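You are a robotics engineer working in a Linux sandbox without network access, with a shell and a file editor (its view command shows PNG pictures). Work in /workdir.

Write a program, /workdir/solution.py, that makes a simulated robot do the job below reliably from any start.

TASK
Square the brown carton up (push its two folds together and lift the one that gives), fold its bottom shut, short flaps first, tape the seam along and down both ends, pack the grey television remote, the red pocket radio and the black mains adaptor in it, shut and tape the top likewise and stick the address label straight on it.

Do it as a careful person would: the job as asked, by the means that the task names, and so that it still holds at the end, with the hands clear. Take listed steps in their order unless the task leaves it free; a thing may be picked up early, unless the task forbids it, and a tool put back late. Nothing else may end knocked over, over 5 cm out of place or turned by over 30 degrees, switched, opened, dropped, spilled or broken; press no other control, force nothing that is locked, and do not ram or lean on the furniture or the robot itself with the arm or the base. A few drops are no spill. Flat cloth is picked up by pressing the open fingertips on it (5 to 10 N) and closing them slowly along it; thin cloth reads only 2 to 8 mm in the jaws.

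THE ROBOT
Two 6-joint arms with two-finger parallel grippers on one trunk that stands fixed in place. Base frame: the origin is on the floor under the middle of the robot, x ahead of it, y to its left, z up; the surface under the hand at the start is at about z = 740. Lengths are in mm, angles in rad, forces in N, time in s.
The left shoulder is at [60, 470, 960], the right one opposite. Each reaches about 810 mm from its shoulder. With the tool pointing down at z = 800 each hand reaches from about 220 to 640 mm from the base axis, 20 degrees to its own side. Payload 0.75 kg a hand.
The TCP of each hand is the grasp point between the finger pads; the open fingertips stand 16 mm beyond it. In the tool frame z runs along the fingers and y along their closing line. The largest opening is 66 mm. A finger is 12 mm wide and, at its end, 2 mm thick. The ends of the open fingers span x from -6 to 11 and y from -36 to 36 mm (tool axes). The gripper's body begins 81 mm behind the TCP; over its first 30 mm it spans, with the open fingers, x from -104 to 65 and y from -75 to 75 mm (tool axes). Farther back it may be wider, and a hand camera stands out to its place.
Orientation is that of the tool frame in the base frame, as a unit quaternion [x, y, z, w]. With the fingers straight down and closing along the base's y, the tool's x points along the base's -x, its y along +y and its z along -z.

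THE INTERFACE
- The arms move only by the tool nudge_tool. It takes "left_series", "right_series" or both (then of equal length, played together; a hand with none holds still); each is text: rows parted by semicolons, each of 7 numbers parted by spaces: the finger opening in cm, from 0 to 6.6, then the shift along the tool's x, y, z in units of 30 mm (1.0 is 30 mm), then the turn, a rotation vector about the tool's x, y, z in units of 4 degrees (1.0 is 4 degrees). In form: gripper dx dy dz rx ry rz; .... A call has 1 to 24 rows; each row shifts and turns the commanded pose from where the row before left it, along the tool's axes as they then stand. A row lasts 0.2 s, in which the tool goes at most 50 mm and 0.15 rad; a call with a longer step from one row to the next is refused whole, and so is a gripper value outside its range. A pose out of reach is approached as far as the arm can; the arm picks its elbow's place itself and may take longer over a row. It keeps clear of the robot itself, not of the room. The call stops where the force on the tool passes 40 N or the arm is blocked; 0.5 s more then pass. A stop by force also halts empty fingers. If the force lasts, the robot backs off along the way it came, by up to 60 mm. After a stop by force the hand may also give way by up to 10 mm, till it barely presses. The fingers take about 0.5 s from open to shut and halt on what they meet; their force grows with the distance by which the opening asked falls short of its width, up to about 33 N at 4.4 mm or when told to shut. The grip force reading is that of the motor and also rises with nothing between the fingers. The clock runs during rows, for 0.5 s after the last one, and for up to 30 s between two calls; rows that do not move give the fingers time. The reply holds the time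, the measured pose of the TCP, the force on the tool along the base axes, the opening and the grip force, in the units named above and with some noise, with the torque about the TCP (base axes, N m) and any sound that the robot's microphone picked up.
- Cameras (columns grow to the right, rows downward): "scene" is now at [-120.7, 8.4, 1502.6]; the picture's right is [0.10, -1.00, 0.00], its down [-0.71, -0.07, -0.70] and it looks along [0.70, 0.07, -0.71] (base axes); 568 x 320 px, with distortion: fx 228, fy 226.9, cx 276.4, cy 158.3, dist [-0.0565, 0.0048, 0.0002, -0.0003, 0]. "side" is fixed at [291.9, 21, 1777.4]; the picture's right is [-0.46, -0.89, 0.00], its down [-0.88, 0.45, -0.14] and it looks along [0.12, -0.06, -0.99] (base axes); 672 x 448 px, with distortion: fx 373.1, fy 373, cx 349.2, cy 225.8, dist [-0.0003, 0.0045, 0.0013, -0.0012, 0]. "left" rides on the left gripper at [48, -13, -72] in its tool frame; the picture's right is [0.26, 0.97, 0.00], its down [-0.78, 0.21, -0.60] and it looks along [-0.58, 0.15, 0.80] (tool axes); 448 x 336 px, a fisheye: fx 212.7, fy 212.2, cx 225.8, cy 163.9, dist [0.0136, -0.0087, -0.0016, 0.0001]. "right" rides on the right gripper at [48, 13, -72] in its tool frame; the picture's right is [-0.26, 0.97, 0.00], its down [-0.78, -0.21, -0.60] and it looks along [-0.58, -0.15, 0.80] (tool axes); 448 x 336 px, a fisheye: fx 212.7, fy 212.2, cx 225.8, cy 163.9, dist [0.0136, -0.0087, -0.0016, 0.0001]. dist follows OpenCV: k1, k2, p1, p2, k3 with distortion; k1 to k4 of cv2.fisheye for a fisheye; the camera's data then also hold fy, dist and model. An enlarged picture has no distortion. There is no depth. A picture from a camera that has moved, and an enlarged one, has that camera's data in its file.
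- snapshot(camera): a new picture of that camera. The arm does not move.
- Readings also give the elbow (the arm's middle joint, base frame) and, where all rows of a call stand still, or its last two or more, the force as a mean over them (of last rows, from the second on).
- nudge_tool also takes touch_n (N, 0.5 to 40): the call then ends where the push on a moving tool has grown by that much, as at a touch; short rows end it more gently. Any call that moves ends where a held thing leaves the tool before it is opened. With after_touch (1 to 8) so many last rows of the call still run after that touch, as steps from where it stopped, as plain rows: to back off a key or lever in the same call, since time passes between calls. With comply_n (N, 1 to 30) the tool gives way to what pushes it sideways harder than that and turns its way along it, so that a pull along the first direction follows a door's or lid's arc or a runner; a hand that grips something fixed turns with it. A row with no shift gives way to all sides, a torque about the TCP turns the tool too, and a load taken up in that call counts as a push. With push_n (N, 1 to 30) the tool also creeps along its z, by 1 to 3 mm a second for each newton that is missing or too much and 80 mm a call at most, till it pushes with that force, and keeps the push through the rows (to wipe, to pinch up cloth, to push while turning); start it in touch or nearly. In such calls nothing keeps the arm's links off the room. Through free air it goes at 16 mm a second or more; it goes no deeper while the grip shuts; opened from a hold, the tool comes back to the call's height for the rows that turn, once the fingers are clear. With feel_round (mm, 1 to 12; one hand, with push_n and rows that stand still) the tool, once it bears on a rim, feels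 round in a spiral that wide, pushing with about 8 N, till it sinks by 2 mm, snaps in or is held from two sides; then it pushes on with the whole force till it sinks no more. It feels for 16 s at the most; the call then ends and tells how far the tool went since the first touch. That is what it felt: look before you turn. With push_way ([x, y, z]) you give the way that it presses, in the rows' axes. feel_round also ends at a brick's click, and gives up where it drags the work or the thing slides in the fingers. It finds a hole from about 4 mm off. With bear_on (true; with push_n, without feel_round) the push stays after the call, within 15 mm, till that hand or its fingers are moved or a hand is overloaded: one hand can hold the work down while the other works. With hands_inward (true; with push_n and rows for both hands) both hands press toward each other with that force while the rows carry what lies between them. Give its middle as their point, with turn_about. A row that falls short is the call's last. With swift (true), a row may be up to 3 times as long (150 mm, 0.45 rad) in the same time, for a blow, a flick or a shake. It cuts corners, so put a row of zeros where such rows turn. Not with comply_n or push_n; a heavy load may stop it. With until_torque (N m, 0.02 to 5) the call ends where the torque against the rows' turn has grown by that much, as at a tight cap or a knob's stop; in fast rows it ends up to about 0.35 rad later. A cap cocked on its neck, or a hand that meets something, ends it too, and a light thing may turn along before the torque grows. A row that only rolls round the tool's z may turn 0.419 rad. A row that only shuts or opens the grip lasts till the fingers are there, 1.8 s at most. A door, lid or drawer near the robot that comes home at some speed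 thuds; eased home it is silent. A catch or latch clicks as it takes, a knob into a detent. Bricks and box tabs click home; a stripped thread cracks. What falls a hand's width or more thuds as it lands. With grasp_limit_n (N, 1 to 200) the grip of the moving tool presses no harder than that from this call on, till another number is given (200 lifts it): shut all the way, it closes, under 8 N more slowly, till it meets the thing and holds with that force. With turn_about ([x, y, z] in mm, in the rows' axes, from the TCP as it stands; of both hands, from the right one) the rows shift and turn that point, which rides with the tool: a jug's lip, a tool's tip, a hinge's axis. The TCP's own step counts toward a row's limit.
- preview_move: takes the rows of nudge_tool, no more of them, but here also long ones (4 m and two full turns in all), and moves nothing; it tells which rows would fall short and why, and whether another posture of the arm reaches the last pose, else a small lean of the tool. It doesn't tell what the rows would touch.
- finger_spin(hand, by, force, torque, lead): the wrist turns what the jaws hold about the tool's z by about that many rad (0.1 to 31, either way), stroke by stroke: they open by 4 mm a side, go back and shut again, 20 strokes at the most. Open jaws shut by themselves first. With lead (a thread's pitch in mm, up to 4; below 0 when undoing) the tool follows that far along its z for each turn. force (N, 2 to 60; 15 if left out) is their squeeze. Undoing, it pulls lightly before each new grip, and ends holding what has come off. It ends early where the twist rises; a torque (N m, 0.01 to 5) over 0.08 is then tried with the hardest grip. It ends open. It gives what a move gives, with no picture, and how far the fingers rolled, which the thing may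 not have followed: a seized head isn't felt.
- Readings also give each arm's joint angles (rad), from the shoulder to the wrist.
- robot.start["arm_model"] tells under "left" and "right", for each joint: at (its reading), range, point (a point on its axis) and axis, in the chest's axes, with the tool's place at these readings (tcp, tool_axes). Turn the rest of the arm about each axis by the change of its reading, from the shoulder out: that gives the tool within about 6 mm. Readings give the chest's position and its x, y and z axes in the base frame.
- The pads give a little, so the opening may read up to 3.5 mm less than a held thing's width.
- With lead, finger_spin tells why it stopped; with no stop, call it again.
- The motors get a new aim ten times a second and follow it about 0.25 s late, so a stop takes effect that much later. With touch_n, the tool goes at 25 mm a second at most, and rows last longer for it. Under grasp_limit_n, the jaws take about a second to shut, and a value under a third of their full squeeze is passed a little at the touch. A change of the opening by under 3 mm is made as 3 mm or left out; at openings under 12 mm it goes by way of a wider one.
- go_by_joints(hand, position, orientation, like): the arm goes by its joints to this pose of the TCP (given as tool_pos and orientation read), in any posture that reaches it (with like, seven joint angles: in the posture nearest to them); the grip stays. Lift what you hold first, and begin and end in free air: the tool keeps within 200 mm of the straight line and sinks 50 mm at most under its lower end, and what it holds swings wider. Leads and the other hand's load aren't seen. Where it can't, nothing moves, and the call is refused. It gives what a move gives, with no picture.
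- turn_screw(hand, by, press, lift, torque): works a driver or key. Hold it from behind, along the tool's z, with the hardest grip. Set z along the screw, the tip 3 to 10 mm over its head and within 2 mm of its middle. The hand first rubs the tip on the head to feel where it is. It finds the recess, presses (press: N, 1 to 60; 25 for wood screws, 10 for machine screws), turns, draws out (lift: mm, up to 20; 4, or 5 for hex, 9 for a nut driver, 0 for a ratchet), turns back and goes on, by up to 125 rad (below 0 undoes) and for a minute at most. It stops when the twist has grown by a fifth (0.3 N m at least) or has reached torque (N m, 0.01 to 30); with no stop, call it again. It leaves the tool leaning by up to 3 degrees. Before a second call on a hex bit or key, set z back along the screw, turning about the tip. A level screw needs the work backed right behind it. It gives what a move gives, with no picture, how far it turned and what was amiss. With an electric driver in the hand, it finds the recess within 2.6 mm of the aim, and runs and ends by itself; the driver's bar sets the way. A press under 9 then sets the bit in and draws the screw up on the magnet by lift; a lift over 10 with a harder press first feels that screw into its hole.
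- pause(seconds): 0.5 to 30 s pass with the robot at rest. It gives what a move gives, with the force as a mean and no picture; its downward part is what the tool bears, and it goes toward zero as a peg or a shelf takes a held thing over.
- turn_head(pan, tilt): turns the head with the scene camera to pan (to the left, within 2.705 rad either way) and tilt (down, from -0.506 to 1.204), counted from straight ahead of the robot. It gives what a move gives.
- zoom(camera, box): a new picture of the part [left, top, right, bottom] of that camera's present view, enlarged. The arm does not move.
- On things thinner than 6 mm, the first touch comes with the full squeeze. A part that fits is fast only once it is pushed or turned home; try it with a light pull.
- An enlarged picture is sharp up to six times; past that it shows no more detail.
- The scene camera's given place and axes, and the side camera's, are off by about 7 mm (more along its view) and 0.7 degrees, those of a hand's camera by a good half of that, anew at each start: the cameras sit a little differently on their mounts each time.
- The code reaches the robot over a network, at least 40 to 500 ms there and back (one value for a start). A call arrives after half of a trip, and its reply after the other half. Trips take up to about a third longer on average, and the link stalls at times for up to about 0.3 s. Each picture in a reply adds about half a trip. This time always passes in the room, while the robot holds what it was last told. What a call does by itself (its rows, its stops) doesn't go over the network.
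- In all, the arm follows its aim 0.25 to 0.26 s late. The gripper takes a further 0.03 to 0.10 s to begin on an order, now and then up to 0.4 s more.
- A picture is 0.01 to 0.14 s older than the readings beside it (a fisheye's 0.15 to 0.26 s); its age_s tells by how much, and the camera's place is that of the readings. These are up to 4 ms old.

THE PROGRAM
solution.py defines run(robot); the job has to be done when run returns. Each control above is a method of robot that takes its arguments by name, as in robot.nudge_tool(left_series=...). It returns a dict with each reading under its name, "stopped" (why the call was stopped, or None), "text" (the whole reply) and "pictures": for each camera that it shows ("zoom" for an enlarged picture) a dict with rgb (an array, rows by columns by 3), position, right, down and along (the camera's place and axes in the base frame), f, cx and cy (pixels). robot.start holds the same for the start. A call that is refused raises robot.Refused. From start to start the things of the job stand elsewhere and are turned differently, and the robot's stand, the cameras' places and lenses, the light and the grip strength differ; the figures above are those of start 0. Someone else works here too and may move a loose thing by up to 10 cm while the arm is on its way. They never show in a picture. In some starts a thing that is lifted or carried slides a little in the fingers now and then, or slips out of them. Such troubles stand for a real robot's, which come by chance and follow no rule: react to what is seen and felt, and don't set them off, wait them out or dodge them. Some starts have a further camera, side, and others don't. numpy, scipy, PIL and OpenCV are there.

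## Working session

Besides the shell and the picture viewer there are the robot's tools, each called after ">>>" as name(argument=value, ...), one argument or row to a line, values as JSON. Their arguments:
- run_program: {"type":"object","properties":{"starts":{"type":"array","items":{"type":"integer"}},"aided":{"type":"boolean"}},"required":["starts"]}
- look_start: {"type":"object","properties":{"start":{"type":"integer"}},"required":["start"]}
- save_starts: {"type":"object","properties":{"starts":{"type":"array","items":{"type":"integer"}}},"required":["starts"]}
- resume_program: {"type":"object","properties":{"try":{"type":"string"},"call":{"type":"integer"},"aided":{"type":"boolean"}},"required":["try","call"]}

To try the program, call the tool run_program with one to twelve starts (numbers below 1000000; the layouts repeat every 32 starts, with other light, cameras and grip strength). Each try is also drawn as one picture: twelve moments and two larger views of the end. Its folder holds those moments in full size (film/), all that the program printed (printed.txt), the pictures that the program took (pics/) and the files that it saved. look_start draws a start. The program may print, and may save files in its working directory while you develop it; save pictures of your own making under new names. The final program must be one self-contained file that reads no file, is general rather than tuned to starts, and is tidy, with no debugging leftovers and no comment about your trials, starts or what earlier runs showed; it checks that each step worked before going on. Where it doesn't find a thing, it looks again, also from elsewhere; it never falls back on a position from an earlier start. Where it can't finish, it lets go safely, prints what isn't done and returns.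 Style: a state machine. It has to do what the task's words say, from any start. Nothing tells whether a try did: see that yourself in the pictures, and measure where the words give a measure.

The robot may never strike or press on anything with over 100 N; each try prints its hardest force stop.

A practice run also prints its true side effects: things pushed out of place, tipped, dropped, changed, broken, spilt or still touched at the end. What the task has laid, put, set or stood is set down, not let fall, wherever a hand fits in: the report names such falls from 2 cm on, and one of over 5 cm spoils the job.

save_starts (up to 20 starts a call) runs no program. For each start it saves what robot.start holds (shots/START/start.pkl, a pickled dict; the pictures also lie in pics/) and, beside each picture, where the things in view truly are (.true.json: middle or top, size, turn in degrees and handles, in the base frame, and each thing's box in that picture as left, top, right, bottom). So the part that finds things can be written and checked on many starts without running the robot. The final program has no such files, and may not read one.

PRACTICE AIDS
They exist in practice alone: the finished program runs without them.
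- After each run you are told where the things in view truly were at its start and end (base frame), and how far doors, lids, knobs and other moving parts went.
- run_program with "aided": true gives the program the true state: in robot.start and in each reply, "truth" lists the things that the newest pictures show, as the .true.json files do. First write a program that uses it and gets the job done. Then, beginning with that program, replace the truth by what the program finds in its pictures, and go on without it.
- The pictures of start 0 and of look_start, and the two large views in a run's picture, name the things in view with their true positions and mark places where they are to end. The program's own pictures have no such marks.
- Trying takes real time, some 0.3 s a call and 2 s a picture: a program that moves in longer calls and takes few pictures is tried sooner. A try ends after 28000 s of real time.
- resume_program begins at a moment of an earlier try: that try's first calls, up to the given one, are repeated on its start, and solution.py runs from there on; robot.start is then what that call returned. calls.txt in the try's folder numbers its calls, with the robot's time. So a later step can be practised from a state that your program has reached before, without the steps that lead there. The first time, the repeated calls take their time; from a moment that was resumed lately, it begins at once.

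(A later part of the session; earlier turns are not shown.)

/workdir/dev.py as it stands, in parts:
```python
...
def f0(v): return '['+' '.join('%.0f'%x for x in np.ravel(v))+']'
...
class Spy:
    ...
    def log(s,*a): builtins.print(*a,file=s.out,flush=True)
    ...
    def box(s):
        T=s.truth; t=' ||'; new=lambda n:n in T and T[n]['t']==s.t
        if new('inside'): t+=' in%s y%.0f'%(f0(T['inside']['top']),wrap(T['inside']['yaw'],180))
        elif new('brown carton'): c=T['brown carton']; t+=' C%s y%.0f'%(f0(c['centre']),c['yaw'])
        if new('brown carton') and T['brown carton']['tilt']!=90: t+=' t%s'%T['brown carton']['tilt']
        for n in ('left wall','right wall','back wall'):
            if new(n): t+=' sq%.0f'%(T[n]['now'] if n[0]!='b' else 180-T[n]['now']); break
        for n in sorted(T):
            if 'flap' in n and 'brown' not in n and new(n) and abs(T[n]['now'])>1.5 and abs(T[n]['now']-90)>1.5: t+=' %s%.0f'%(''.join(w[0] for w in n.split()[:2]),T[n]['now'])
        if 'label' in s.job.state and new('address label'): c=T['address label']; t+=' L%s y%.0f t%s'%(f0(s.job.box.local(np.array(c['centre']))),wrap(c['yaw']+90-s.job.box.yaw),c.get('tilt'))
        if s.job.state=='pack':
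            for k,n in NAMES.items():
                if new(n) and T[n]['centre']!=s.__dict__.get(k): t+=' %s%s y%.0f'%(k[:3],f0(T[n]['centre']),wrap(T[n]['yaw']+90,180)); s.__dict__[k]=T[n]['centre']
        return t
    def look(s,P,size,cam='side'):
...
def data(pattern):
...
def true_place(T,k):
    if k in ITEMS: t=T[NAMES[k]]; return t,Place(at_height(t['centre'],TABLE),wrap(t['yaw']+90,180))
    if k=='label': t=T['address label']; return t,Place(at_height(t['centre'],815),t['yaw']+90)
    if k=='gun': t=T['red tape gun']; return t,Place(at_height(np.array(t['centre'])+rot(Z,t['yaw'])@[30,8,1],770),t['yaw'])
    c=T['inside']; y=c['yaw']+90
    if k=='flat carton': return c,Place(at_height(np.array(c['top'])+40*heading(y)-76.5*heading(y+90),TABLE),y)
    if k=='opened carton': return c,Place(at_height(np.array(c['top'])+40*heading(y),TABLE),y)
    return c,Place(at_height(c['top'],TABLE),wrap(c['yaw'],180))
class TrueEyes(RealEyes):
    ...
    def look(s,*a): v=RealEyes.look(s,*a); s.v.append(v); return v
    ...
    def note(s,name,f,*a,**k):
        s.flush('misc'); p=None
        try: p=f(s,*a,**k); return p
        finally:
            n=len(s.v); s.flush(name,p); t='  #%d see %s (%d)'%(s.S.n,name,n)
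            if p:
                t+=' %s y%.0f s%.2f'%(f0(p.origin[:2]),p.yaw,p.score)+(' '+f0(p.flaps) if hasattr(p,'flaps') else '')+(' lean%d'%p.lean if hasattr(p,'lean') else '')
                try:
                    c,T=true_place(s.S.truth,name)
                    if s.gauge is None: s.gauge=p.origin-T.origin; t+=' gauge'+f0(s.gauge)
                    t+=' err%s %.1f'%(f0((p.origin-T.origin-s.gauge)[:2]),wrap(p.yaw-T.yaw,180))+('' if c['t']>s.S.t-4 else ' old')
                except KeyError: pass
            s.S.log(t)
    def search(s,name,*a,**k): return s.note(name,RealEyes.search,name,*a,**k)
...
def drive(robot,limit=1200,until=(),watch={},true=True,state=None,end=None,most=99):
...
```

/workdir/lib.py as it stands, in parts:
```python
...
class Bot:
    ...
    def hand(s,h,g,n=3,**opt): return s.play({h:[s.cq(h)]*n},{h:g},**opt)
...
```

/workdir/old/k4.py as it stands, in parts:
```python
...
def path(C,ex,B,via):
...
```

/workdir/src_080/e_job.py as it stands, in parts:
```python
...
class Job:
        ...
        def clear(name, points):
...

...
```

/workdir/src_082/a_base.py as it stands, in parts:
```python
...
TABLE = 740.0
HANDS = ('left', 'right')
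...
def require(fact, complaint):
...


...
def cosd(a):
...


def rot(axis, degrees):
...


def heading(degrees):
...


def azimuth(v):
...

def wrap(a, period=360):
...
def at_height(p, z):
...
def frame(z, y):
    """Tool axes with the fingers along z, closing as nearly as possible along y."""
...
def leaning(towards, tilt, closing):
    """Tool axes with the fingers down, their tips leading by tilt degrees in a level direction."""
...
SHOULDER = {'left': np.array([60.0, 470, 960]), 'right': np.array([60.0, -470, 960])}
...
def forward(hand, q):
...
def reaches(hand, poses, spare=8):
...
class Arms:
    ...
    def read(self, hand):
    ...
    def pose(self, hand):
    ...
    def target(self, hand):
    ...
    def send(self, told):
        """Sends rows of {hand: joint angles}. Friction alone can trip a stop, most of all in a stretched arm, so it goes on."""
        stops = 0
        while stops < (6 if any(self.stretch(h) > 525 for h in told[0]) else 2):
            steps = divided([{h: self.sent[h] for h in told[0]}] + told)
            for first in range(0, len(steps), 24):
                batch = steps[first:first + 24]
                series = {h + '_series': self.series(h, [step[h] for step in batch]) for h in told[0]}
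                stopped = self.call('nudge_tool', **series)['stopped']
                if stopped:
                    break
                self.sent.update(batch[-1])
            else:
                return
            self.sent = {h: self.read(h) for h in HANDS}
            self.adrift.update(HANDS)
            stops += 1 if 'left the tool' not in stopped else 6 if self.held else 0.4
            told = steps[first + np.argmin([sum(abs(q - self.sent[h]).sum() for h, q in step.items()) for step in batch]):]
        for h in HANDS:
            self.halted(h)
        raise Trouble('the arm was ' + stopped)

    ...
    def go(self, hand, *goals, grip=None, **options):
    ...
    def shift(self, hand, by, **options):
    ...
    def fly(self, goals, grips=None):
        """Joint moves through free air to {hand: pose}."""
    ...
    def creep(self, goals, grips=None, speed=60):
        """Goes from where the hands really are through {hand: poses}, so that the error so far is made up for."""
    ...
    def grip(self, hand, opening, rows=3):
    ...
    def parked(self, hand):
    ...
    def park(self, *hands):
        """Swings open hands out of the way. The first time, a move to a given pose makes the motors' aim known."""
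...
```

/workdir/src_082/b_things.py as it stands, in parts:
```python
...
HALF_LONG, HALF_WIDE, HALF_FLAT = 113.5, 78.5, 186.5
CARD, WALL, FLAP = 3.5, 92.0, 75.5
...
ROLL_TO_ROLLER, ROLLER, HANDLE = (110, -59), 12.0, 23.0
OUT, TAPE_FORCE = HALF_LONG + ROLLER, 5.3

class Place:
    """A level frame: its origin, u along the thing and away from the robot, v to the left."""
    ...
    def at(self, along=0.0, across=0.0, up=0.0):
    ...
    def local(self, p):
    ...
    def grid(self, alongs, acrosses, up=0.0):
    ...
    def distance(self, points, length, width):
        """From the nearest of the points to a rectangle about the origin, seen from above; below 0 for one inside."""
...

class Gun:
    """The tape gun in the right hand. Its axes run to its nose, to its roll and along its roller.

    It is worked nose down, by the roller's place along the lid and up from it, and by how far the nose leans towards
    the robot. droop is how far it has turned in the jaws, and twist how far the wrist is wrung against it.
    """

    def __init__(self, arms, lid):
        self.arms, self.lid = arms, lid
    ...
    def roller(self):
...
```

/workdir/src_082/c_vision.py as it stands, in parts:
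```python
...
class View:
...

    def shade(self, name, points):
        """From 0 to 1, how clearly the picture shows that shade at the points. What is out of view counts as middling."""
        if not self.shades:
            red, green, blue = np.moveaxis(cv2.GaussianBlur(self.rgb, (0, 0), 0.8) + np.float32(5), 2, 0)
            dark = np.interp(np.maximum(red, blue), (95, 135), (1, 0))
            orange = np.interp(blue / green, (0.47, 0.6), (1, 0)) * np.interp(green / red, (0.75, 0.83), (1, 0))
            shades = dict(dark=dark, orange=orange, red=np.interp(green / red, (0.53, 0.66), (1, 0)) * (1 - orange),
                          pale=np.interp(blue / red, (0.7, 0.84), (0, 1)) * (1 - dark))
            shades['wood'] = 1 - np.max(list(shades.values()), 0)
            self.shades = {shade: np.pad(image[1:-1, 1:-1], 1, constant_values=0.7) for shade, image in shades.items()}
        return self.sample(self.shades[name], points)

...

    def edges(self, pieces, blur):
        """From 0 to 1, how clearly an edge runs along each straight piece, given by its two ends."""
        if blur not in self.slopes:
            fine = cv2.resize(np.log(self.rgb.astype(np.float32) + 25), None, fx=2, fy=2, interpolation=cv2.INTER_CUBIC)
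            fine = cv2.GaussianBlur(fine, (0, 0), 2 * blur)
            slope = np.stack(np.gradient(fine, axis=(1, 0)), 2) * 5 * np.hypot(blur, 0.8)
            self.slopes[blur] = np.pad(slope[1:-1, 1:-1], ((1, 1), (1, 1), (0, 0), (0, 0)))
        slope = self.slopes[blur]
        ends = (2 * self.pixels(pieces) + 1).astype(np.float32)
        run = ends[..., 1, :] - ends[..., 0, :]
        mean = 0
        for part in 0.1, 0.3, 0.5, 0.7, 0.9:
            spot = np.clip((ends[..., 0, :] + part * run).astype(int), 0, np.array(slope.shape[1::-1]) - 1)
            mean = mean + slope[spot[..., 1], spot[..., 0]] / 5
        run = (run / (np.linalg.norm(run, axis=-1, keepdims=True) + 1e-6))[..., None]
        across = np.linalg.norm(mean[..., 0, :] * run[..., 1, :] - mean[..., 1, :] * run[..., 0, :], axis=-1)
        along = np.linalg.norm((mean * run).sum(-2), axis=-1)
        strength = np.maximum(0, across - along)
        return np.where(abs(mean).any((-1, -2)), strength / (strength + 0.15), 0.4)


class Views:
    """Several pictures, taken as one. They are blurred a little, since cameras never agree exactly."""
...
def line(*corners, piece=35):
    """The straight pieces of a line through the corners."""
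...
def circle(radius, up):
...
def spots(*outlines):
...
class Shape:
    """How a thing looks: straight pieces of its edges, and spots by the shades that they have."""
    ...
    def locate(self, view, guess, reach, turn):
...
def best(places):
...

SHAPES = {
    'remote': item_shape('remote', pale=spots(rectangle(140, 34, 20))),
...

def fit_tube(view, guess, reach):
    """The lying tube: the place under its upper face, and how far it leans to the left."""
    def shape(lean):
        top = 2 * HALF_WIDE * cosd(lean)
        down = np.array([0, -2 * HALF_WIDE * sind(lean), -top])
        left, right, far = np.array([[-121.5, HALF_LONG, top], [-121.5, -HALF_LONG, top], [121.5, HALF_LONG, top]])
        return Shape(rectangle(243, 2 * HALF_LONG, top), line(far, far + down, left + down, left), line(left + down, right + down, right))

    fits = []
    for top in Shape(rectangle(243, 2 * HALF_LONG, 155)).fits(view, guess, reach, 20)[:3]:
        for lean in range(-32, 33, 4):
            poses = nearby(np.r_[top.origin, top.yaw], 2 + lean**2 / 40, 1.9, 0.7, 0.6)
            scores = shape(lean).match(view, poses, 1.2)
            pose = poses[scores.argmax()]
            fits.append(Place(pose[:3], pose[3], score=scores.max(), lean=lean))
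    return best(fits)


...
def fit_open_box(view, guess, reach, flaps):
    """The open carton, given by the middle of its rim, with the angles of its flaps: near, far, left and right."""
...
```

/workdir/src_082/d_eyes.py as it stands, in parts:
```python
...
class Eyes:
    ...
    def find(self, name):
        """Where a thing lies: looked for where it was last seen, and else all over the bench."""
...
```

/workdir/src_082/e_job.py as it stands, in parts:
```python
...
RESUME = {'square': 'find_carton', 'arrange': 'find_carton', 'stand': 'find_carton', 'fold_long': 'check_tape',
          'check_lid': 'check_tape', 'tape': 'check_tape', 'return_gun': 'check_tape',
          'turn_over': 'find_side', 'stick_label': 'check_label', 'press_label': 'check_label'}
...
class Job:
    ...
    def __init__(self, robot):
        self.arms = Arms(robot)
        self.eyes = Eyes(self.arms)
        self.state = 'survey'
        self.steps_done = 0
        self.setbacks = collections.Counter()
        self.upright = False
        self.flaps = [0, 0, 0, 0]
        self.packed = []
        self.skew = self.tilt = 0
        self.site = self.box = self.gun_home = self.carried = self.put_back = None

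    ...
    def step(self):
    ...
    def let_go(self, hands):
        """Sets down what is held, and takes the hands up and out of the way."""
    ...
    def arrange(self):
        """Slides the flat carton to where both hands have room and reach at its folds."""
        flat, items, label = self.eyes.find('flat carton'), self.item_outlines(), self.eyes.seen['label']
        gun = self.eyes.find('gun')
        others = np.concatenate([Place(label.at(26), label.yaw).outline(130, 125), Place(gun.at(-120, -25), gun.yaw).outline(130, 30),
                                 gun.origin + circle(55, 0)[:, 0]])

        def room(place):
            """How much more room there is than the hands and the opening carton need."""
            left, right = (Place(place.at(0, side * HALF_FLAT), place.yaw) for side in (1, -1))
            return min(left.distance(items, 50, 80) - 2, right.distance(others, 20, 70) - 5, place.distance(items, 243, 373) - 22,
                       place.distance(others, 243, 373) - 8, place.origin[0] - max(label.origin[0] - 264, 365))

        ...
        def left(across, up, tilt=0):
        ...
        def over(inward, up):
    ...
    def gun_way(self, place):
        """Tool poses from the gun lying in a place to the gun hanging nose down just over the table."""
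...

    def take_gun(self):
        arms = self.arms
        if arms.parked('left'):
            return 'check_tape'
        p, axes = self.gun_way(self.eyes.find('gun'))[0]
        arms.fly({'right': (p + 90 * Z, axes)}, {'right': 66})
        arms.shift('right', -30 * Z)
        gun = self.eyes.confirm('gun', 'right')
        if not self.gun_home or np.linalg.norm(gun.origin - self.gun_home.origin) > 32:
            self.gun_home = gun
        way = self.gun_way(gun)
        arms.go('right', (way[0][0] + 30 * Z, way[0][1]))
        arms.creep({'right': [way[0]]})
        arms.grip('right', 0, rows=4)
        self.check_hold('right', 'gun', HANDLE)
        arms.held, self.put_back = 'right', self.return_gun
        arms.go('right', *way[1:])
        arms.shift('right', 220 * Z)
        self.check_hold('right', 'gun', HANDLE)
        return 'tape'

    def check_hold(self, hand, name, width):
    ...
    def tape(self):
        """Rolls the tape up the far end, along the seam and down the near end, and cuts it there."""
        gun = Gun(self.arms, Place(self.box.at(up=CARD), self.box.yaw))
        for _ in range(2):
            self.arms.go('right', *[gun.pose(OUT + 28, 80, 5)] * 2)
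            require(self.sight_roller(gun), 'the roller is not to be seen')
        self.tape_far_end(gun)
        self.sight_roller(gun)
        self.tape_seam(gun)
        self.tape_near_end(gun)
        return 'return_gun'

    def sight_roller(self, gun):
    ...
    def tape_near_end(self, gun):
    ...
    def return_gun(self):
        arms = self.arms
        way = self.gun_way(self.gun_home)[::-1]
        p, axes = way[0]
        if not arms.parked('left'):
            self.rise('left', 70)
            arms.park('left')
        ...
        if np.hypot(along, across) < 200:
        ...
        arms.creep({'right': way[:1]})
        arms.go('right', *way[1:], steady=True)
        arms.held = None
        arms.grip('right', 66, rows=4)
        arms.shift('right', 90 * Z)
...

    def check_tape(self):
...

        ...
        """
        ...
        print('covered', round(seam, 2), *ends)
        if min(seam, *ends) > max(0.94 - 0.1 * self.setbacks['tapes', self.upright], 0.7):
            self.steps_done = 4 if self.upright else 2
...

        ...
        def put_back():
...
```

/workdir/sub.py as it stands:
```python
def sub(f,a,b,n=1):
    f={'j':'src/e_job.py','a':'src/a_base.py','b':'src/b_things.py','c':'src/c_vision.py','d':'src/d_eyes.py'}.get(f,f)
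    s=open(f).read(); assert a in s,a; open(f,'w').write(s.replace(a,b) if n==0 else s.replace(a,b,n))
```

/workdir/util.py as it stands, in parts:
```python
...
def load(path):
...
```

```bash
cd /workdir; cp -r src src_084; python3 - <<'E'
from sub import sub
sub('b',"OUT, TAPE_FORCE =","""# The gun at rest, by how far it is rolled off its side plate: how far its nose points up, and the height of its roll's middle.
GUN_RESTS = {0: (0, 30), 90: (21.6, 55), 180: (0, 27), 270: (6.7, 58)}
HANDLE_END = np.array([-158.0, -25, 0])
OUT, TAPE_FORCE =""")
sub('b',"class Gun:","""def at_rest(roll, points):
    \"\"\"Points of the gun, given from its roll's middle, as seen from the table under that when it rests rolled so far.\"\"\"
    pitch, height = GUN_RESTS[roll]
    return points @ (rot(Y, -pitch) @ rot(X, -roll)).T + height * Z


class Gun:""")
sub('c',"""    def edges(self, pieces, blur):
        return np.mean([view.edges""","""    def shade(self, name, points):
        return np.mean([view.shade(name, points) for view in self.views], 0)

    def edges(self, pieces, blur):
        return np.mean([view.edges""")
sub('c',"SHAPES = {","""def fallen_gun_shape(roll):
    on_edge = roll % 180
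    faces = (-24, 24) if on_edge else (25 * cosd(roll),)
    rims = at_rest(roll, np.concatenate([circle(55, up) for up in faces]))
    tape = at_rest(roll, spots(circle(55, -10), circle(55, 10)) if on_edge else spots(circle(47, *faces)))
    if on_edge:
        rims, tape = rims[rims[:, 0, 2] > 60], tape[tape[:, 2] > 80]
    handle = at_rest(roll, spots(line((-70, -25, 0), (-180, -25, 0), piece=12)))
    nose = at_rest(roll, spots(line((110, -59, -18), (110, -59, 18), piece=9), line((50, 26, 0), (110, -42, 0), piece=22)))
    red = [handle] + ([] if roll else [at_rest(roll, spots(circle(25, 25)))[::2]])
    around = np.concatenate([handle[3:] + 32 * Y, handle[3:] - 32 * Y, handle[-3:] - 50 * X])
    sides = [line(handle[0] + [0, across, 13], handle[-1] + [0, across, 13]) for across in (-13, 13)]
    return Shape(rims, *sides, red=np.concatenate(red), orange=np.concatenate([tape, nose]), wood=around)


SHAPES = {""")
sub('c',"def fit_tube(","""def fit_fallen_gun(view, guess, reach):
    \"\"\"The place on the table under the gun's roll, and how far the gun is rolled over.\"\"\"
    fits = {roll: fallen_gun_shape(roll).locate(view, guess, reach, 180) for roll in GUN_RESTS}
    return best(Place(fit.origin, fit.yaw, score=fit.score, roll=roll) for roll, fit in fits.items())


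def fit_tube(""")
E
cat > g2.py <<'E'
import sys,time; sys.path.insert(0,'/workdir')
from dev import *
for pat in sys.argv[1:]:
    for d in data(pat):
        vs=d['views']
        for name,v in (('scene',vs[-2]),('hand',vs[-1]),('both',Views(*vs[-2:]))):
            t=time.time()
            print(d['file'],name,' '.join('%d:%s y%.0f %.2f'%(r,f0(p.origin[:2]),p.yaw,p.score) for r in GUN_RESTS for p in [fallen_gun_shape(r).locate(v,Place([480,-350,TABLE],0),200,180)]),'%.1fs'%(time.time()-t))
E
python3 g2.py '084_start160/data/474_gun' '084_start178/data/506_gun'; python3 - <<'E'
import json
for t in json.load(open('/workdir/shots/0/pics/000_side.true.json')).values():
    if isinstance(t,list): print([x for x in t if 'gun' in str(x)])
E
```

```text
084_start160/data/474_gun.pkl scene 0:[375 -423] y160 0.44 90:[364 -402] y162 0.73 180:[370 -400] y172 0.51 270:[654 -516] y-26 0.55 1.3s
084_start160/data/474_gun.pkl hand 0:[374 -403] y150 0.55 90:[367 -401] y163 0.75 180:[390 -368] y157 0.59 270:[375 -403] y164 0.60 1.9s
084_start160/data/474_gun.pkl both 0:[377 -411] y153 0.48 90:[364 -401] y162 0.70 180:[376 -402] y172 0.54 270:[369 -404] y163 0.58 2.8s
084_start178/data/506_gun.pkl scene 0:[475 -320] y-116 0.78 90:[419 -236] y-147 0.62 180:[479 -318] y-100 0.74 270:[445 -292] y-129 0.64 1.2s
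084_start178/data/506_gun.pkl hand 0:[472 -325] y65 0.36 90:[275 -294] y-5 0.46 180:[270 -285] y6 0.39 270:[445 -370] y24 0.44 1.8s
084_start178/data/506_gun.pkl both 0:[476 -318] y73 0.49 90:[274 -294] y-7 0.44 180:[478 -320] y69 0.45 270:[270 -333] y-23 0.40 2.7s
[{'name': 'red tape gun', 'centre': [405.0, -460.0, 769.0], 'size': [307.0, 125.0, 58.0], 'yaw': 10.0, 'tilt': 0, 'foot_top_z': [740.0, 798.0], 'handles': [[316.0, -493.0, 769.0]], 'box': [450, 105, 520, 189]}]
```

```bash
cd /workdir; python3 - <<'E'
from sub import sub
sub('j',"""          'check_lid': 'check_tape', 'tape': 'check_tape', 'return_gun': 'check_tape',""",
"""          'check_lid': 'check_tape', 'tape': 'fetch_gun', 'return_gun': 'fetch_gun',""")
sub('j',"        self.upright = False\n","        self.upright = self.gun_out = False\n")
sub('j',"""        gun = self.eyes.find('gun')
        others =""","""        gun = self.gun_home = self.eyes.find('gun')
        others =""")
sub('j',"""    def take_gun(self):
        arms = self.arms
        if arms.parked('left'):
            return 'check_tape'
        p, axes = self.gun_way(self.eyes.find('gun'))[0]
""","""    def gun_lies_ready(self):
        \"\"\"Whether the gun lies on its side plate, within reach and with room for the hand.\"\"\"
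        try:
            gun = self.eyes.find('gun')
        except Trouble:
            return False
        room = self.box.distance(gun.grid((-90, 0), (-25, 0)), 2 * HALF_LONG, 2 * HALF_WIDE)
        return room > 70 and abs(gun.yaw - self.gun_home.yaw) < 40 and reaches('right', self.gun_way(gun))

    def fetch_gun(self):
        \"\"\"Lifts a fallen gun by its handle's end, so that it swings nose down in the jaws, and takes it to its place.\"\"\"
        if self.gun_lies_ready():
            return 'check_tape'
        self.setbacks['fetches'] += 1
        require(self.setbacks['fetches'] < 8, 'the gun cannot be laid ready')
        arms, shoulder = self.arms, SHOULDER['right']
        guess = Place(at_height(self.box.at(140, -130), TABLE), 0)
        gun = self.eyes.search('fallen gun', fit_fallen_gun, guess, 480, 0.6, (280,))
        end = gun.at(*np.maximum(at_rest(gun.roll, HANDLE_END), [-np.inf, -np.inf, 21]))
        bearing = azimuth(end - shoulder)
        turn = np.clip(wrap(gun.yaw + gun.roll // 180 * 180 - bearing), -160, 160)

        def over(up, part=0.0):
            sweep = rot(Z, part * (azimuth(self.gun_home.origin - shoulder) - bearing))
            axes = [sweep @ rot(Z, bearing) @ rot(Y, -tilt) @ frame(-Z, heading(90 + turn)) for tilt in (0, 10, 20, 30, 40)]
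            p = shoulder + sweep @ (end + up * Z - shoulder)
            return p, max(axes, key=lambda option: reaches('right', [(p, option)], 20))

        arms.fly({'right': over(260)}, {'right': 66})
        arms.go('right', over(45))
        arms.creep({'right': [over(0)]})
        arms.grip('right', 0, rows=4)
        self.check_hold('right', 'gun', HANDLE + 3)
        arms.held, self.put_back = 'right', functools.partial(self.lay_gun, 0.6 * (gun.roll % 180))
        arms.go('right', *[over(TABLE + 305 - end[2], part) for part in (0, 0.3, 0.6, 1)], speed=100)
        self.put_back()
        return 'fetch_gun'

    def lay_gun(self, roll):
        \"\"\"Draws the hanging gun back over its nose till it lies. One that is gripped by its sides is then rolled over.\"\"\"
        arms, home = self.arms, Place(at_height(self.gun_home.at(0, HANDLE_END[1]), TABLE), self.gun_home.yaw)
        way = [(home.at(along, 0, up), leaning(home.u, tilt, home.v))
               for along, up, tilt in ((20, 305, 15), (100, 296, 35), (-30, 266, 35), (-100, 245, 20), (-158, 205, 0), (-158, 32, 0))]
        arms.fly({'right': way[0]})
        arms.go('right', *way[1:], speed=80)
        axes = rot(home.u, roll) @ way[-1][1]
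        arms.go('right', (way[-1][0] + roll / 5 * Z, axes))
        arms.held = None
        arms.grip('right', 60)
        arms.shift('right', 20 * Z - 60 * axes[:, 2])
        arms.shift('right', 120 * Z + 50 * home.u)
        arms.park('right')

    def take_gun(self):
        arms = self.arms
        if arms.parked('left') or not self.gun_lies_ready():
            self.let_go(HANDS)
            return 'fetch_gun'
        p, axes = self.gun_way(self.eyes.seen['gun'])[0]
""")
sub('j',"""        if not self.gun_home or np.linalg.norm(gun.origin - self.gun_home.origin) > 32:
""","""        if not self.gun_out and np.linalg.norm(gun.origin - self.gun_home.origin) > 32:
""")
sub('j',"""        arms.held, self.put_back = 'right', self.return_gun
""","""        arms.held, self.put_back, self.gun_out = 'right', self.return_gun, True
""")
sub('j',"""        arms.go('right', *way[1:], steady=True)
        arms.held = None
""","""        arms.go('right', *way[1:], steady=True)
        arms.held, self.gun_out = None, False
""")
sub('j',"""        self.tape_near_end(gun)
        return 'return_gun'""","""        self.tape_near_end(gun)
        self.strips[self.upright] += 1
        return 'return_gun'""")
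sub('j',"""        self.setbacks = collections.Counter()
""","""        self.setbacks, self.strips = collections.Counter(), collections.Counter()
""")
sub('j',"max(0.94 - 0.1 * self.setbacks['tapes', self.upright], 0.7)","np.clip(1.04 - 0.1 * self.strips[self.upright], 0.7, 0.94)")
s=open('dev.py').read()
s=s.replace("    c=T['inside']; y=c['yaw']+90","    if k=='fallen gun': t=T['red tape gun']; return t,Place(at_height(np.array(t['centre'])+rot(Z,t['yaw'])@[30,0,1],TABLE),t['yaw'])\n    c=T['inside']; y=c['yaw']+90")
s=s.replace("(' lean%d'%p.lean if hasattr(p,'lean') else '')","(' lean%d'%p.lean if hasattr(p,'lean') else '')+(' roll%d'%p.roll if hasattr(p,'roll') else '')")
s=s.replace("        if s.job.state=='pack':\n","        if s.job.state=='fetch_gun' and new('red tape gun'): g=T['red tape gun']; t=' || G%s y%.0f t%s h%s'%(f0(g['centre']),g['yaw'],g['tilt'],f0(g['handles'][0]))\n        if s.job.state=='pack':\n")
open('dev.py','w').write(s)
E
cat > drops.py <<'E'
import sys; sys.path.insert(0,'/workdir')
from dev import *
def drops(scenarios):
    def end(S,j):
        a=j.arms; j.gun_home=j.gun_home or j.eyes.seen['gun']
        for kind,x in scenarios:
            S.log('======== drop',kind,x); j.setbacks.clear()
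            try:
                j.state='take_gun'; real=a.parked; a.parked=lambda h:h!='left' and real(h)
                nxt=j.take_gun(); del a.parked
                if nxt!='tape': S.log('not ready'); 
                else:
                    p,R=a.target('right'); G=Gun(a,Place(j.box.at(up=CARD),j.box.yaw))
                    if kind=='low':
                        n=G.roller(); T=rot(heading(x+90),22); n1=at_height(n,TABLE+16); a.go('right',(n1+T@(p-n),T@R))
                    else:
                        p1,R1=G.pose(OUT+28,80,5); a.go('right',(p+(p1-p)*x,R1))
                    a.held=None; a.grip('right',66,rows=6)
                j.state='fetch_gun'; j.let_go(HANDS)
            except Trouble as t:
                S.log('test trouble',t); a.__dict__.pop('parked',0); j.state='fetch_gun'; j.let_go(HANDS)
            for _ in range(4):
                if j.state!='fetch_gun': break
                S.log('== %s call %d t %.0f'%(j.state,S.n,S.t)); j.step()
            if j.state!='check_tape' and not j.gun_lies_ready(): S.log('NOT RECOVERED'); return
            j.state='check_tape'
            j.flaps[2:]=53,53; j.box=fit_open_box(j.eyes.look(j.box.origin,560),j.box,110,j.flaps)
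    return end
E
cat > solution.py <<'E'
import sys; sys.path.insert(0,'/workdir')
from drops import *
def run(robot):
    drive(robot,1500,until=('take_gun',),end=drops([('low',0),('low',90),('low',180),('low',270),('high',0),('high',.4),('high',.8)]))
E
grep -n "^== take_gun" runs/084_start160/log.txt | head -2; python3 -c "
import drops"
```

```text
129:== take_gun call 156 t 305
441:== take_gun call 452 t 829
```

>>> resume_program(
  try="084_start160",
  call=156,
  aided=true,
)

```text
start 160: the program ran to its end; ended at 509 s after 116 calls; force stops 6, the hardest at 46 N; side effects: none; picture: runs/085_start160/film.png
truly, at the start (base frame, mm): brown carton middle [375.0, -80.0, 742.0], turned -90.0 degrees; grey television remote middle [340.0, 175.0, 750.0], turned -90.0 degrees; brown carton inside top [335.0, -80.0, 818.0], turned -90.0 degrees; red pocket radio middle [320.0, 92.0, 754.0], turned -90.0 degrees; black mains adaptor middle [495.0, 130.0, 755.0], turned -90.0 degrees; address label middle [579.0, -50.0, 815.0], turned -90.0 degrees; brown carton left bottom flap middle [295.0, -45.0, 748.0], turned to 0.0 degrees (shut 90.0, open 0.0); brown carton front bottom flap middle [291.0, -80.0, 742.0], turned to 0.0 degrees (shut 90.0, open 0.0); brown carton left wall middle [375.0, -45.0, 748.0], turned to 2.0 degrees (shut 90.0, open 0.0); brown carton back wall middle [375.0, -230.0, 751.0], turned to 178.0 degrees (shut 90.0, open 0.0); brown carton back bottom flap middle [291.0, -230.0, 751.0], turned to 0.0 degrees (shut 90.0, open 0.0); brown carton left top flap middle [455.0, -45.0, 748.0], turned to 0.0 degrees (shut 90.0, open 0.0); brown carton front top flap middle [459.0, -80.0, 742.0], turned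 to 0.0 degrees (shut 90.0, open 0.0); brown carton back top flap middle [459.0, -230.0, 751.0], turned to 0.0 degrees (shut 90.0, open 0.0); label feeder middle [605.0, -50.0, 777.0], turned -90.0 degrees; red t-shirt middle [691.0, 139.0, 772.0], its own corners (two of the hem, then the upper outer ends) [[687.0, 218.0, 741.0], [695.0, 146.0, 741.0], [593.0, 90.0, 741.0], [768.0, 194.0, 741.0]], the middle of its top edge [669.0, 56.0, 745.0], 20% lying open
truly, at the end (base frame, mm): brown carton middle [367.0, -102.0, 861.0], turned 170.0 degrees; grey television remote middle [340.0, 174.0, 750.0], turned -90.0 degrees; brown carton inside top [354.0, -178.0, 901.0], turned 170.0 degrees; red pocket radio middle [319.0, 95.0, 754.0], turned -90.0 degrees; black mains adaptor middle [495.0, 130.0, 755.0], turned -90.0 degrees; address label middle [579.0, -50.0, 815.0], turned -90.0 degrees; brown carton back bottom flap middle [346.0, -223.0, 930.0], turned to 53.3 degrees (shut 90.0, open 0.0); brown carton back wall middle [341.0, -253.0, 861.0], turned to 90.0 degrees (shut 90.0, open 0.0); red tape gun middle [502.0, -376.0, 789.0], turned -128.0 degrees; brown carton left bottom flap middle [426.0, -191.0, 903.0], turned to 89.7 degrees (shut 90.0, open 0.0)
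truly, parts that move: brown carton left bottom flap turns from 90 (shut) to 0 (open) degrees: 0 at the start, 0 to 147.8 on the way, 89.7 at the end; brown carton front bottom flap turns from 90 (shut) to 0 (open) degrees: 0 at the start, 0 to 90.3 on the way, 53.2 at the end; brown carton left wall turns from 90 (shut) to 0 (open) degrees: 2 at the start, 2 to 135 on the way, 90 at the end; brown carton back wall turns from 90 (shut) to 0 (open) degrees: 178 at the start, 45 to 178 on the way, 90 at the end; brown carton back bottom flap turns from 90 (shut) to 0 (open) degrees: 0 at the start, -6.8 to 90.3 on the way, 53.3 at the end; brown carton left top flap turns from 90 (shut) to 0 (open) degrees: 0 at the start, 0 to 0 on the way, -0 at the end; brown carton front top flap turns from 90 (shut) to 0 (open) degrees: 0 at the start, 0 to 1.9 on the way, 0.8 at the end; brown carton back top flap turns from 90 (shut) to 0 (open) degrees: 0 at the start, -1.1 to 1.2 on the way, 1.1 at the end
```

```bash
cd /workdir; cat > fl.sh <<'E'
#!/bin/bash
# usage: fl.sh RUNDIR -> compact log of the drop tests
grep -vE "take_gun:|let_go:|withdraw:|rise:|gun_lies_ready:" runs/$1/log.txt | sed -E 's/(fetch_gun|lay_gun):/\1/; s/fetch_gun/f/; s/lay_gun/l/; s/ e\[[^]]*\]//; s/stopped in row//; s/the force on the tool passed its limit at//; s/\(the readings.*//; s/: the held thing left.*/ left/' | cut -c1-${W:-130}
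E
chmod +x fl.sh; ./fl.sh 085_start160
```

```text
resumed /workdir/state/084_start160_156.pkl
== take_gun call 156 t 305
======== drop low 0
  #157 see gun (1) [443 -445] y11 s0.89
  #161 see gun (1) [449 -445] y11 s0.87 gauge[16 2 0] err[0 0] 0.6
#167 ? gun[-4 -10 -10] a0 b0 T-0.16 d0 |R[517 -420 935] F[-12 4 3] w22
#168 ? |R[518 -420 933] F[-7 1 4] w66
== f call 175 t 344
  #182 see gun (4)
  #184 see fallen gun (2) [421 -439] y155 s0.63 roll90 err[-2 -13] -26.1
#186 f402 |R[563 -507 1004] F[-20 1 -7] w66
#187 f403 |R[564 -504 791] F[4 -0 5] w66 || G[439 -428 827] y-178 t90 h[489 -427 907]
#188 f404 |R[561 -505 743] F[-6 1 4] w66 || G[470 -426 817] y-177 t90 h[547 -423 873]
#189 f405 |R[559 -505 741] F[-8 1 3] w0
  #189 >> f the gun is not in the jaws
== f call 194 t 379
  #201 see gun (4)
#204 f391 |R[320 -378 1012] F[2 -0 6] w66
#205 f391 |R[320 -377 1012] F[1 -1 5] w66
#207 f391 |R[329 -537 1054] F[2 2 -8] w66
  #207 see fallen gun (3) [203 -323] y95 s0.61 roll90 err[-279 98] 88.2
#208 f402 |R[217 -478 1004] F[8 -3 6] w66
#209 f403 |R[218 -477 869] F[-1 2 8] w66
#210 f404 |R[218 -477 868] F[-1 2 7] w66
#211 f405 |R[217 -477 868] F[0 1 7] w0
  #211 >> f the gun is not in the jaws
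== f call 215 t 415
  #222 see gun (4)
#225 f391 |R[369 -378 1174] F[14 2 13] w66 || G[496 -420 809] y-173 t90 h[585 -409 839]
#226 f391 |R[368 -377 1174] F[14 2 13] w66
#228 f391 |R[379 -538 1220] F[-13 5 -18] w66 || in[354 -178 901] y-10 bb53
  #228 see fallen gun (3) [454 -429] y-178 s0.70 roll90 err[-28 -8] -5.2
#230 f402 |R[397 -615 1171] F[-0 1 3] w66 || G[496 -420 809] y-173 t90 h[585 -409 839]
#231 f403 |R[403 -572 962] F[2 -1 6] w66
     #232 STOP  21 (right hand):  42 N (the readin
     #233 STOP  12 (right hand):  40 N (the readin
     #234 STOP  5 (right hand):  40 N (the reading
     #235 STOP  5 (right hand):  41 N (the reading
     #236 STOP  5 (right hand):  41 N (the reading
     #237 STOP  5 (right hand):  46 N (the reading
  #237 >> f the arm was  5 (right hand):  46 N 
== f call 244 t 468
  #251 see gun (4)
#254 f391 |R[319 -378 1014] F[1 0 7] w66
#255 f391 |R[318 -378 1013] F[0 -2 7] w66
#257 f391 |R[328 -538 1055] F[2 0 -8] w66
  #257 see fallen gun (3) [203 -528] y-94 s0.62 roll270 err[-296 -130] 33.8
#258 f402 |R[215 -376 1006] F[8 3 6] w66
#259 f403 |R[215 -375 836] F[2 -2 8] w66
#260 f404 |R[214 -375 835] F[2 -2 8] w66
#261 f405 |R[215 -375 835] F[-1 0 8] w0
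  #261 >> f the gun is not in the jaws
  #272 see gun (4)
NOT RECOVERED
```

```bash
cd /workdir; cat > g3.py <<'E'
import sys; sys.path.insert(0,'/workdir')
from dev import *
ims=[]
for pat in sys.argv[1:]:
    for d in data(pat):
        g=d['truth'].get('red tape gun'); print(d['file'],g and (g['centre'],g['yaw'],g['tilt'],g['handles'],g['t']==d['t']))
        for v in d['views'][1:]:
            im=v.rgb.astype(np.uint8); ims.append(cv2.resize(im,(int(im.shape[1]*330/im.shape[0]),330)))
rows=[];cur=[];w=0
for im in ims:
    if w+im.shape[1]>1200: rows.append(cur); cur=[]; w=0
    cur.append(im); w+=im.shape[1]
rows.append(cur)
out=np.concatenate([np.pad(np.concatenate(r,1),((0,0),(0,1200-sum(i.shape[1] for i in r)),(0,0))) for r in rows])
cv2.imwrite('m.png',out[...,::-1])
E
python3 g3.py '085_start160/data/184_fallen*' '085_start160/data/207_fallen*' '085_start160/data/257_fallen*'
```

```text
085_start160/data/184_fallen-gun.pkl ([437.0, -428.0, 827.0], -179.0, 90, [[486.0, -427.0, 908.0]], True)
085_start160/data/207_fallen-gun.pkl ([496.0, -420.0, 809.0], -173.0, 90, [[585.0, -409.0, 839.0]], True)
085_start160/data/257_fallen-gun.pkl ([502.0, -376.0, 789.0], -128.0, 90, [[560.0, -302.0, 772.0]], True)
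```

View /workdir/m.png

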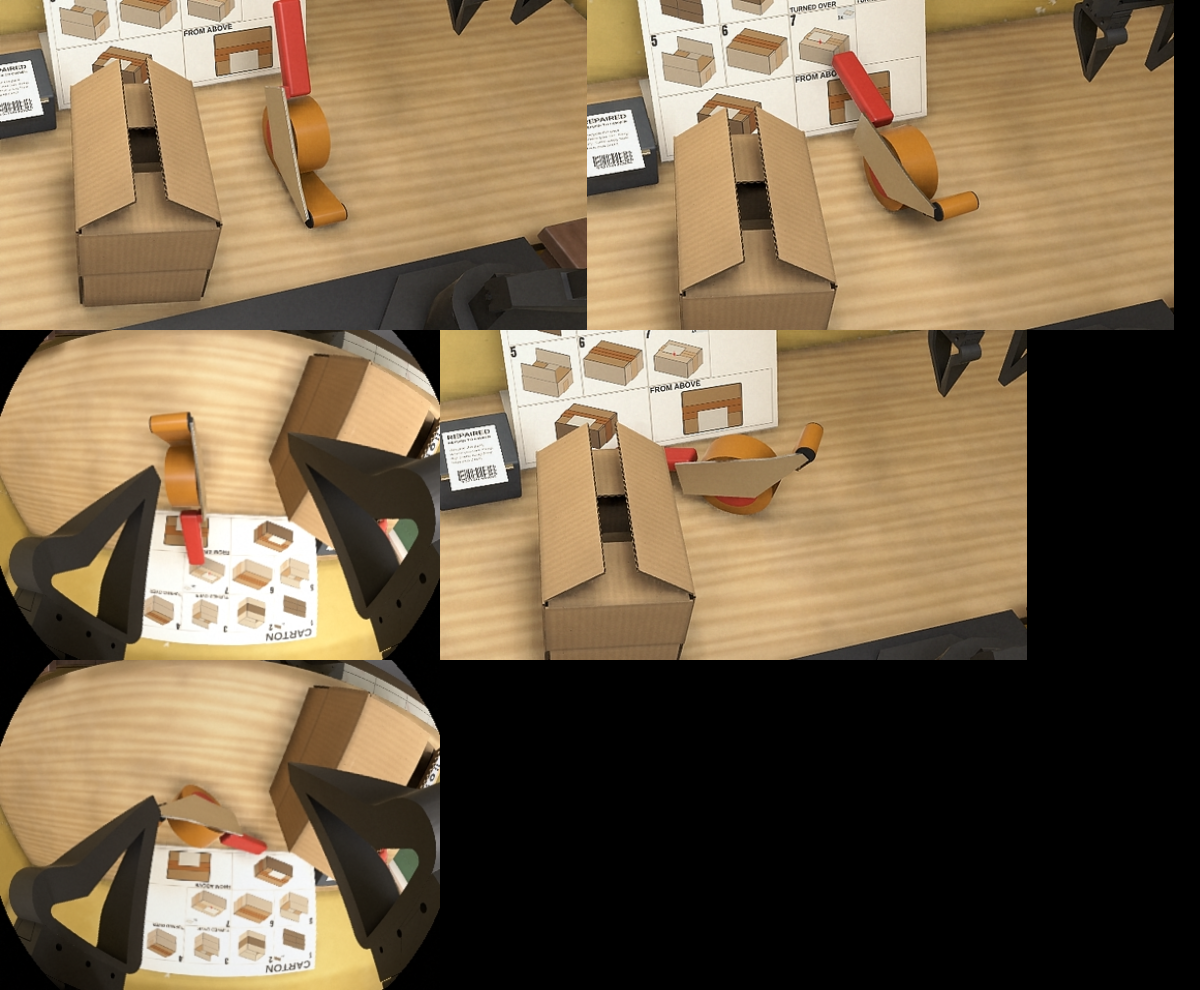

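```bash
cd /workdir; python3 - <<'E'
from sub import sub
import re
sub('b',"""# The gun at rest, by how far it is rolled off its side plate: how far its nose points up, and the height of its roll's middle.
GUN_RESTS = {0: (0, 30), 90: (21.6, 55), 180: (0, 27), 270: (6.7, 58)}
""","""# How the gun can rest: how far it is rolled off its side plate, how far its nose points up, and its roll's height.
GUN_RESTS = [(0, 0, 30), (180, 0, 27), (270, 7, 58)] + [(90, pitch, 55) for pitch in range(21, -52, -9)]
""")
s=open('src/b_things.py').read()
a=s.index('def at_rest'); b=s.index('class Gun:')
s=s[:a]+'''def at_rest(rest, points):
    """Points of the gun, given from its roll's middle, as seen from the table under that."""
    roll, pitch, height = rest
    return points @ (rot(Y, -pitch) @ rot(X, -roll)).T + height * Z


'''+s[b:]
open('src/b_things.py','w').write(s)
s=open('src/c_vision.py').read()
a=s.index('def fallen_gun_shape'); b=s.index('SHAPES = {')
s=s[:a]+'''def fallen_gun_shape(rest):
    """What shows of the gun from above. Its side plate hides the middle of the roll."""
    roll = rest[0]
    handle = at_rest(rest, spots(line((-70, -25, 0), (-185, -25, 0), piece=12)))
    roller = at_rest(rest, spots(line((110, -59, -20), (110, -59, 20), piece=7)))
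    rims = at_rest(rest, np.concatenate([circle(55, up) for up in ((-24, 24) if roll % 180 else (25 * cosd(roll),))]))
    if roll % 180:
        tape = at_rest(rest, spots(circle(55, -8), circle(55, 14)))
        rims, tape = rims[rims[:, 0, 2] > 60], tape[tape[:, 2] > 85]
    else:
        tape = at_rest(rest, spots(circle(47, 25 * cosd(roll)))[slice(1, 5) if roll else slice(None)])
    red = handle if roll else np.r_[handle, at_rest(rest, spots(circle(25, 25)))[::2]]
    sides = [line(handle[0] + [0, across, 8], handle[-1] + [0, across, 8]) for across in (-15, 15)]
    return Shape(rims, *sides, red=red, orange=np.r_[tape, roller])


'''+s[b:]
a=s.index('def fit_fallen_gun'); b=s.index('def fit_tube')
s=s[:a]+'''def fit_fallen_gun(view, guess, reach):
    """The place on the table under the gun's roll, and how the gun rests."""
    fits = {rest: fallen_gun_shape(rest).locate(view, guess, reach, 180) for rest in GUN_RESTS}
    return best(Place(fit.origin, fit.yaw, score=fit.score, rest=rest) for rest, fit in fits.items())


'''+s[b:]
open('src/c_vision.py','w').write(s)
E
cat > g2.py <<'E'
import sys,time; sys.path.insert(0,'/workdir')
from dev import *
for pat in sys.argv[1:]:
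    for d in data(pat):
        vs=d['views']; g=d['truth'].get('red tape gun'); print(d['file'],g and (g['centre'],g['yaw'],g['handles']))
        sc=[v for v in vs if v.camera=='scene']; hd=[v for v in vs if v.camera!='scene']
        for name,v in [('scene',sc[0])]+([('both',Views(sc[0],hd[-1]))] if hd else []):
            t=time.time()
            r=sorted([(p.score,r,p) for r in GUN_RESTS for p in [fallen_gun_shape(r).locate(v,Place([460,-340,TABLE],0),170,180)]],key=lambda x:-x[0])
            print('  ',name,' | '.join('%s %s y%.0f %.2f end%s'%(r[:2],f0(p.origin[:2]),p.yaw,s,f0(p.at(*at_rest(r,HANDLE_END)))) for s,r,p in r[:3]),'%.1fs'%(time.time()-t))
E
python3 g2.py '084_start160/data/474_gun' '084_start178/data/506_gun' '085_start160/data/*_fallen*'
```

```text
084_start160/data/474_gun.pkl None
   scene (90, 21) [362 -402] y161 0.72 end[511 -452 762] | (90, 12) [363 -400] y166 0.62 end[518 -438 787] | (90, 3) [362 -401] y171 0.52 end[520 -426 812] 2.1s
   both (90, 21) [365 -402] y162 0.71 end[514 -449 762] | (90, 12) [355 -398] y160 0.57 end[506 -453 787] | (270, 7) [368 -403] y164 0.49 end[516 -446 754] 4.2s
084_start178/data/506_gun.pkl None
   scene (0, 0) [475 -317] y-125 0.76 end[545 -173 770] | (180, 0) [478 -318] y-96 0.65 end[519 -164 767] | (90, -51) [408 -307] y-44 0.62 end[351 -251 934] 1.8s
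   both (0, 0) [473 -319] y-120 0.51 end[529 -169 770] | (90, 21) [392 -380] y-158 0.42 end[538 -322 762] | (90, -51) [448 -366] y18 0.41 end[373 -392 934] 4.0s
085_start160/data/184_fallen-gun.pkl ([437.0, -428.0, 827.0], -179.0, [[486.0, -427.0, 908.0]])
   scene (90, -42) [418 -431] y176 0.84 end[518 -437 919] | (90, -33) [419 -435] y174 0.84 end[537 -446 902] | (90, -15) [411 -432] y166 0.84 end[553 -467 860] 1.9s
085_start160/data/207_fallen-gun.pkl ([496.0, -420.0, 809.0], -173.0, [[585.0, -409.0, 839.0]])
   scene (90, -6) [460 -426] y186 0.80 end[614 -411 836] | (90, 3) [456 -427] y-177 0.79 end[615 -419 812] | (90, -15) [474 -428] y-166 0.74 end[616 -394 860] 1.8s
   both (90, -6) [462 -428] y-173 0.80 end[615 -408 836] | (90, 3) [459 -428] y185 0.79 end[618 -415 812] | (90, -15) [475 -427] y-170 0.74 end[619 -401 860] 3.9s
085_start160/data/228_fallen-gun.pkl ([496.0, -420.0, 809.0], -173.0, [[585.0, -409.0, 839.0]])
   scene (90, -6) [460 -426] y-174 0.79 end[614 -410 836] | (90, 3) [457 -427] y-177 0.79 end[615 -418 812] | (90, -15) [473 -428] y-166 0.74 end[615 -393 860] 1.8s
   both (90, -6) [461 -428] y-172 0.80 end[615 -407 836] | (90, 3) [453 -429] y-175 0.79 end[612 -415 812] | (90, -15) [470 -428] y-171 0.75 end[614 -404 860] 3.8s
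085_start160/data/257_fallen-gun.pkl ([502.0, -376.0, 789.0], -128.0, [[560.0, -302.0, 772.0]])
   scene (90, -42) [488 -355] y-51 0.57 end[425 -276 919] | (90, -15) [490 -403] y-89 0.56 end[487 -257 860] | (90, -24) [488 -401] y-82 0.55 end[468 -268 882] 1.7s
   both (90, 21) [488 -414] y-128 0.60 end[584 -290 762] | (90, 12) [480 -414] y-123 0.54 end[568 -280 787] | (90, 3) [482 -410] y-117 0.51 end[554 -268 812] 3.9s
```

```bash
cd /workdir; python3 - <<'E'
from sub import sub
sub('j',"""        guess = Place(at_height(self.box.at(140, -130), TABLE), 0)
        gun = self.eyes.search('fallen gun', fit_fallen_gun, guess, 480, 0.6, (280,))
        end = gun.at(*np.maximum(at_rest(gun.roll, HANDLE_END), [-np.inf, -np.inf, 21]))
        bearing = azimuth(end - shoulder)
        turn = np.clip(wrap(gun.yaw + gun.roll // 180 * 180 - bearing), -160, 160)
""","""        guess = Place(at_height(self.box.at(130, -160), TABLE), 0)
        gun = self.eyes.search('fallen gun', fit_fallen_gun, guess, 560, 0.52, (220,), self.eyes.look_twice)
        require(self.box.local(gun.origin)[0] > -HALF_LONG, 'the gun is not on the bench')
        roll, end = gun.rest[0], gun.at(*at_rest(gun.rest, HANDLE_END))
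        end[2] = max(end[2], TABLE + 21)
        bearing = azimuth(end - shoulder)
        turn = np.clip(wrap(gun.yaw + roll // 180 * 180 - bearing), -160, 160)
""")
sub('j',"0.6 * (gun.roll % 180))","0.6 * (roll % 180))")
sub('j',"""        arms.fly({'right': over(260)}, {'right': 66})
        arms.go('right', over(45))
        arms.creep({'right': [over(0)]})
""","""        arms.fly({'right': over(1020)}, {'right': 66})
        arms.go('right', over(end[2] + 50))
        arms.creep({'right': [over(end[2])]})
""")
sub('j',"over(TABLE + 305 - end[2], part)","over(TABLE + 305, part)")
sub('j',"def over(up, part=0.0):","def over(height, part=0.0):")
sub('j',"sweep @ (end + up * Z - shoulder)","sweep @ (at_height(end, height) - shoulder)")
sub('a',"""                self.sent.update(batch[-1])
            else:
                return
""","""                self.sent.update(batch[-1])
            else:
                if all(np.linalg.norm(forward(h, self.sent[h])[0] - forward(h, self.read(h))[0]) < 60 for h in told[0]):
                    return
                stopped, stops = 'held up', 6
""")
s=open('dev.py').read()
s=s.replace("(' roll%d'%p.roll if hasattr(p,'roll') else '')","(' rest%s'%(p.rest,) if hasattr(p,'rest') else '')")
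open('dev.py','w').write(s)
E
sed -n '/def send/,/def series/p' src/a_base.py; grep -hoE " e\[[-0-9 ]*\]" runs/084*/log.txt | tr -d 'e[]' | awk '{d=sqrt($1*$1+$2*$2+$3*$3); if(d>25) print int(d)}' | sort -n | tail -5
```

```text
    def send(self, told):
        """Sends rows of {hand: joint angles}. Friction alone can trip a stop, most of all in a stretched arm, so it goes on."""
        stops = 0
        while stops < (6 if any(self.stretch(h) > 525 for h in told[0]) else 2):
            steps = divided([{h: self.sent[h] for h in told[0]}] + told)
            for first in range(0, len(steps), 24):
                batch = steps[first:first + 24]
                series = {h + '_series': self.series(h, [step[h] for step in batch]) for h in told[0]}
                stopped = self.call('nudge_tool', **series)['stopped']
                if stopped:
                    break
                self.sent.update(batch[-1])
            else:
                if all(np.linalg.norm(forward(h, self.sent[h])[0] - forward(h, self.read(h))[0]) < 60 for h in told[0]):
                    return
                stopped, stops = 'held up', 6
            self.sent = {h: self.read(h) for h in HANDS}
            self.adrift.update(HANDS)
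            stops += 1 if 'left the tool' not in stopped else 6 if self.held else 0.4
            told = steps[first + np.argmin([sum(abs(q - self.sent[h]).sum() for h, q in step.items()) for step in batch]):]
        for h in HANDS:
            self.halted(h)
        raise Trouble('the arm was ' + stopped)

    def series(self, hand, path):
32
33
33
33
33
```

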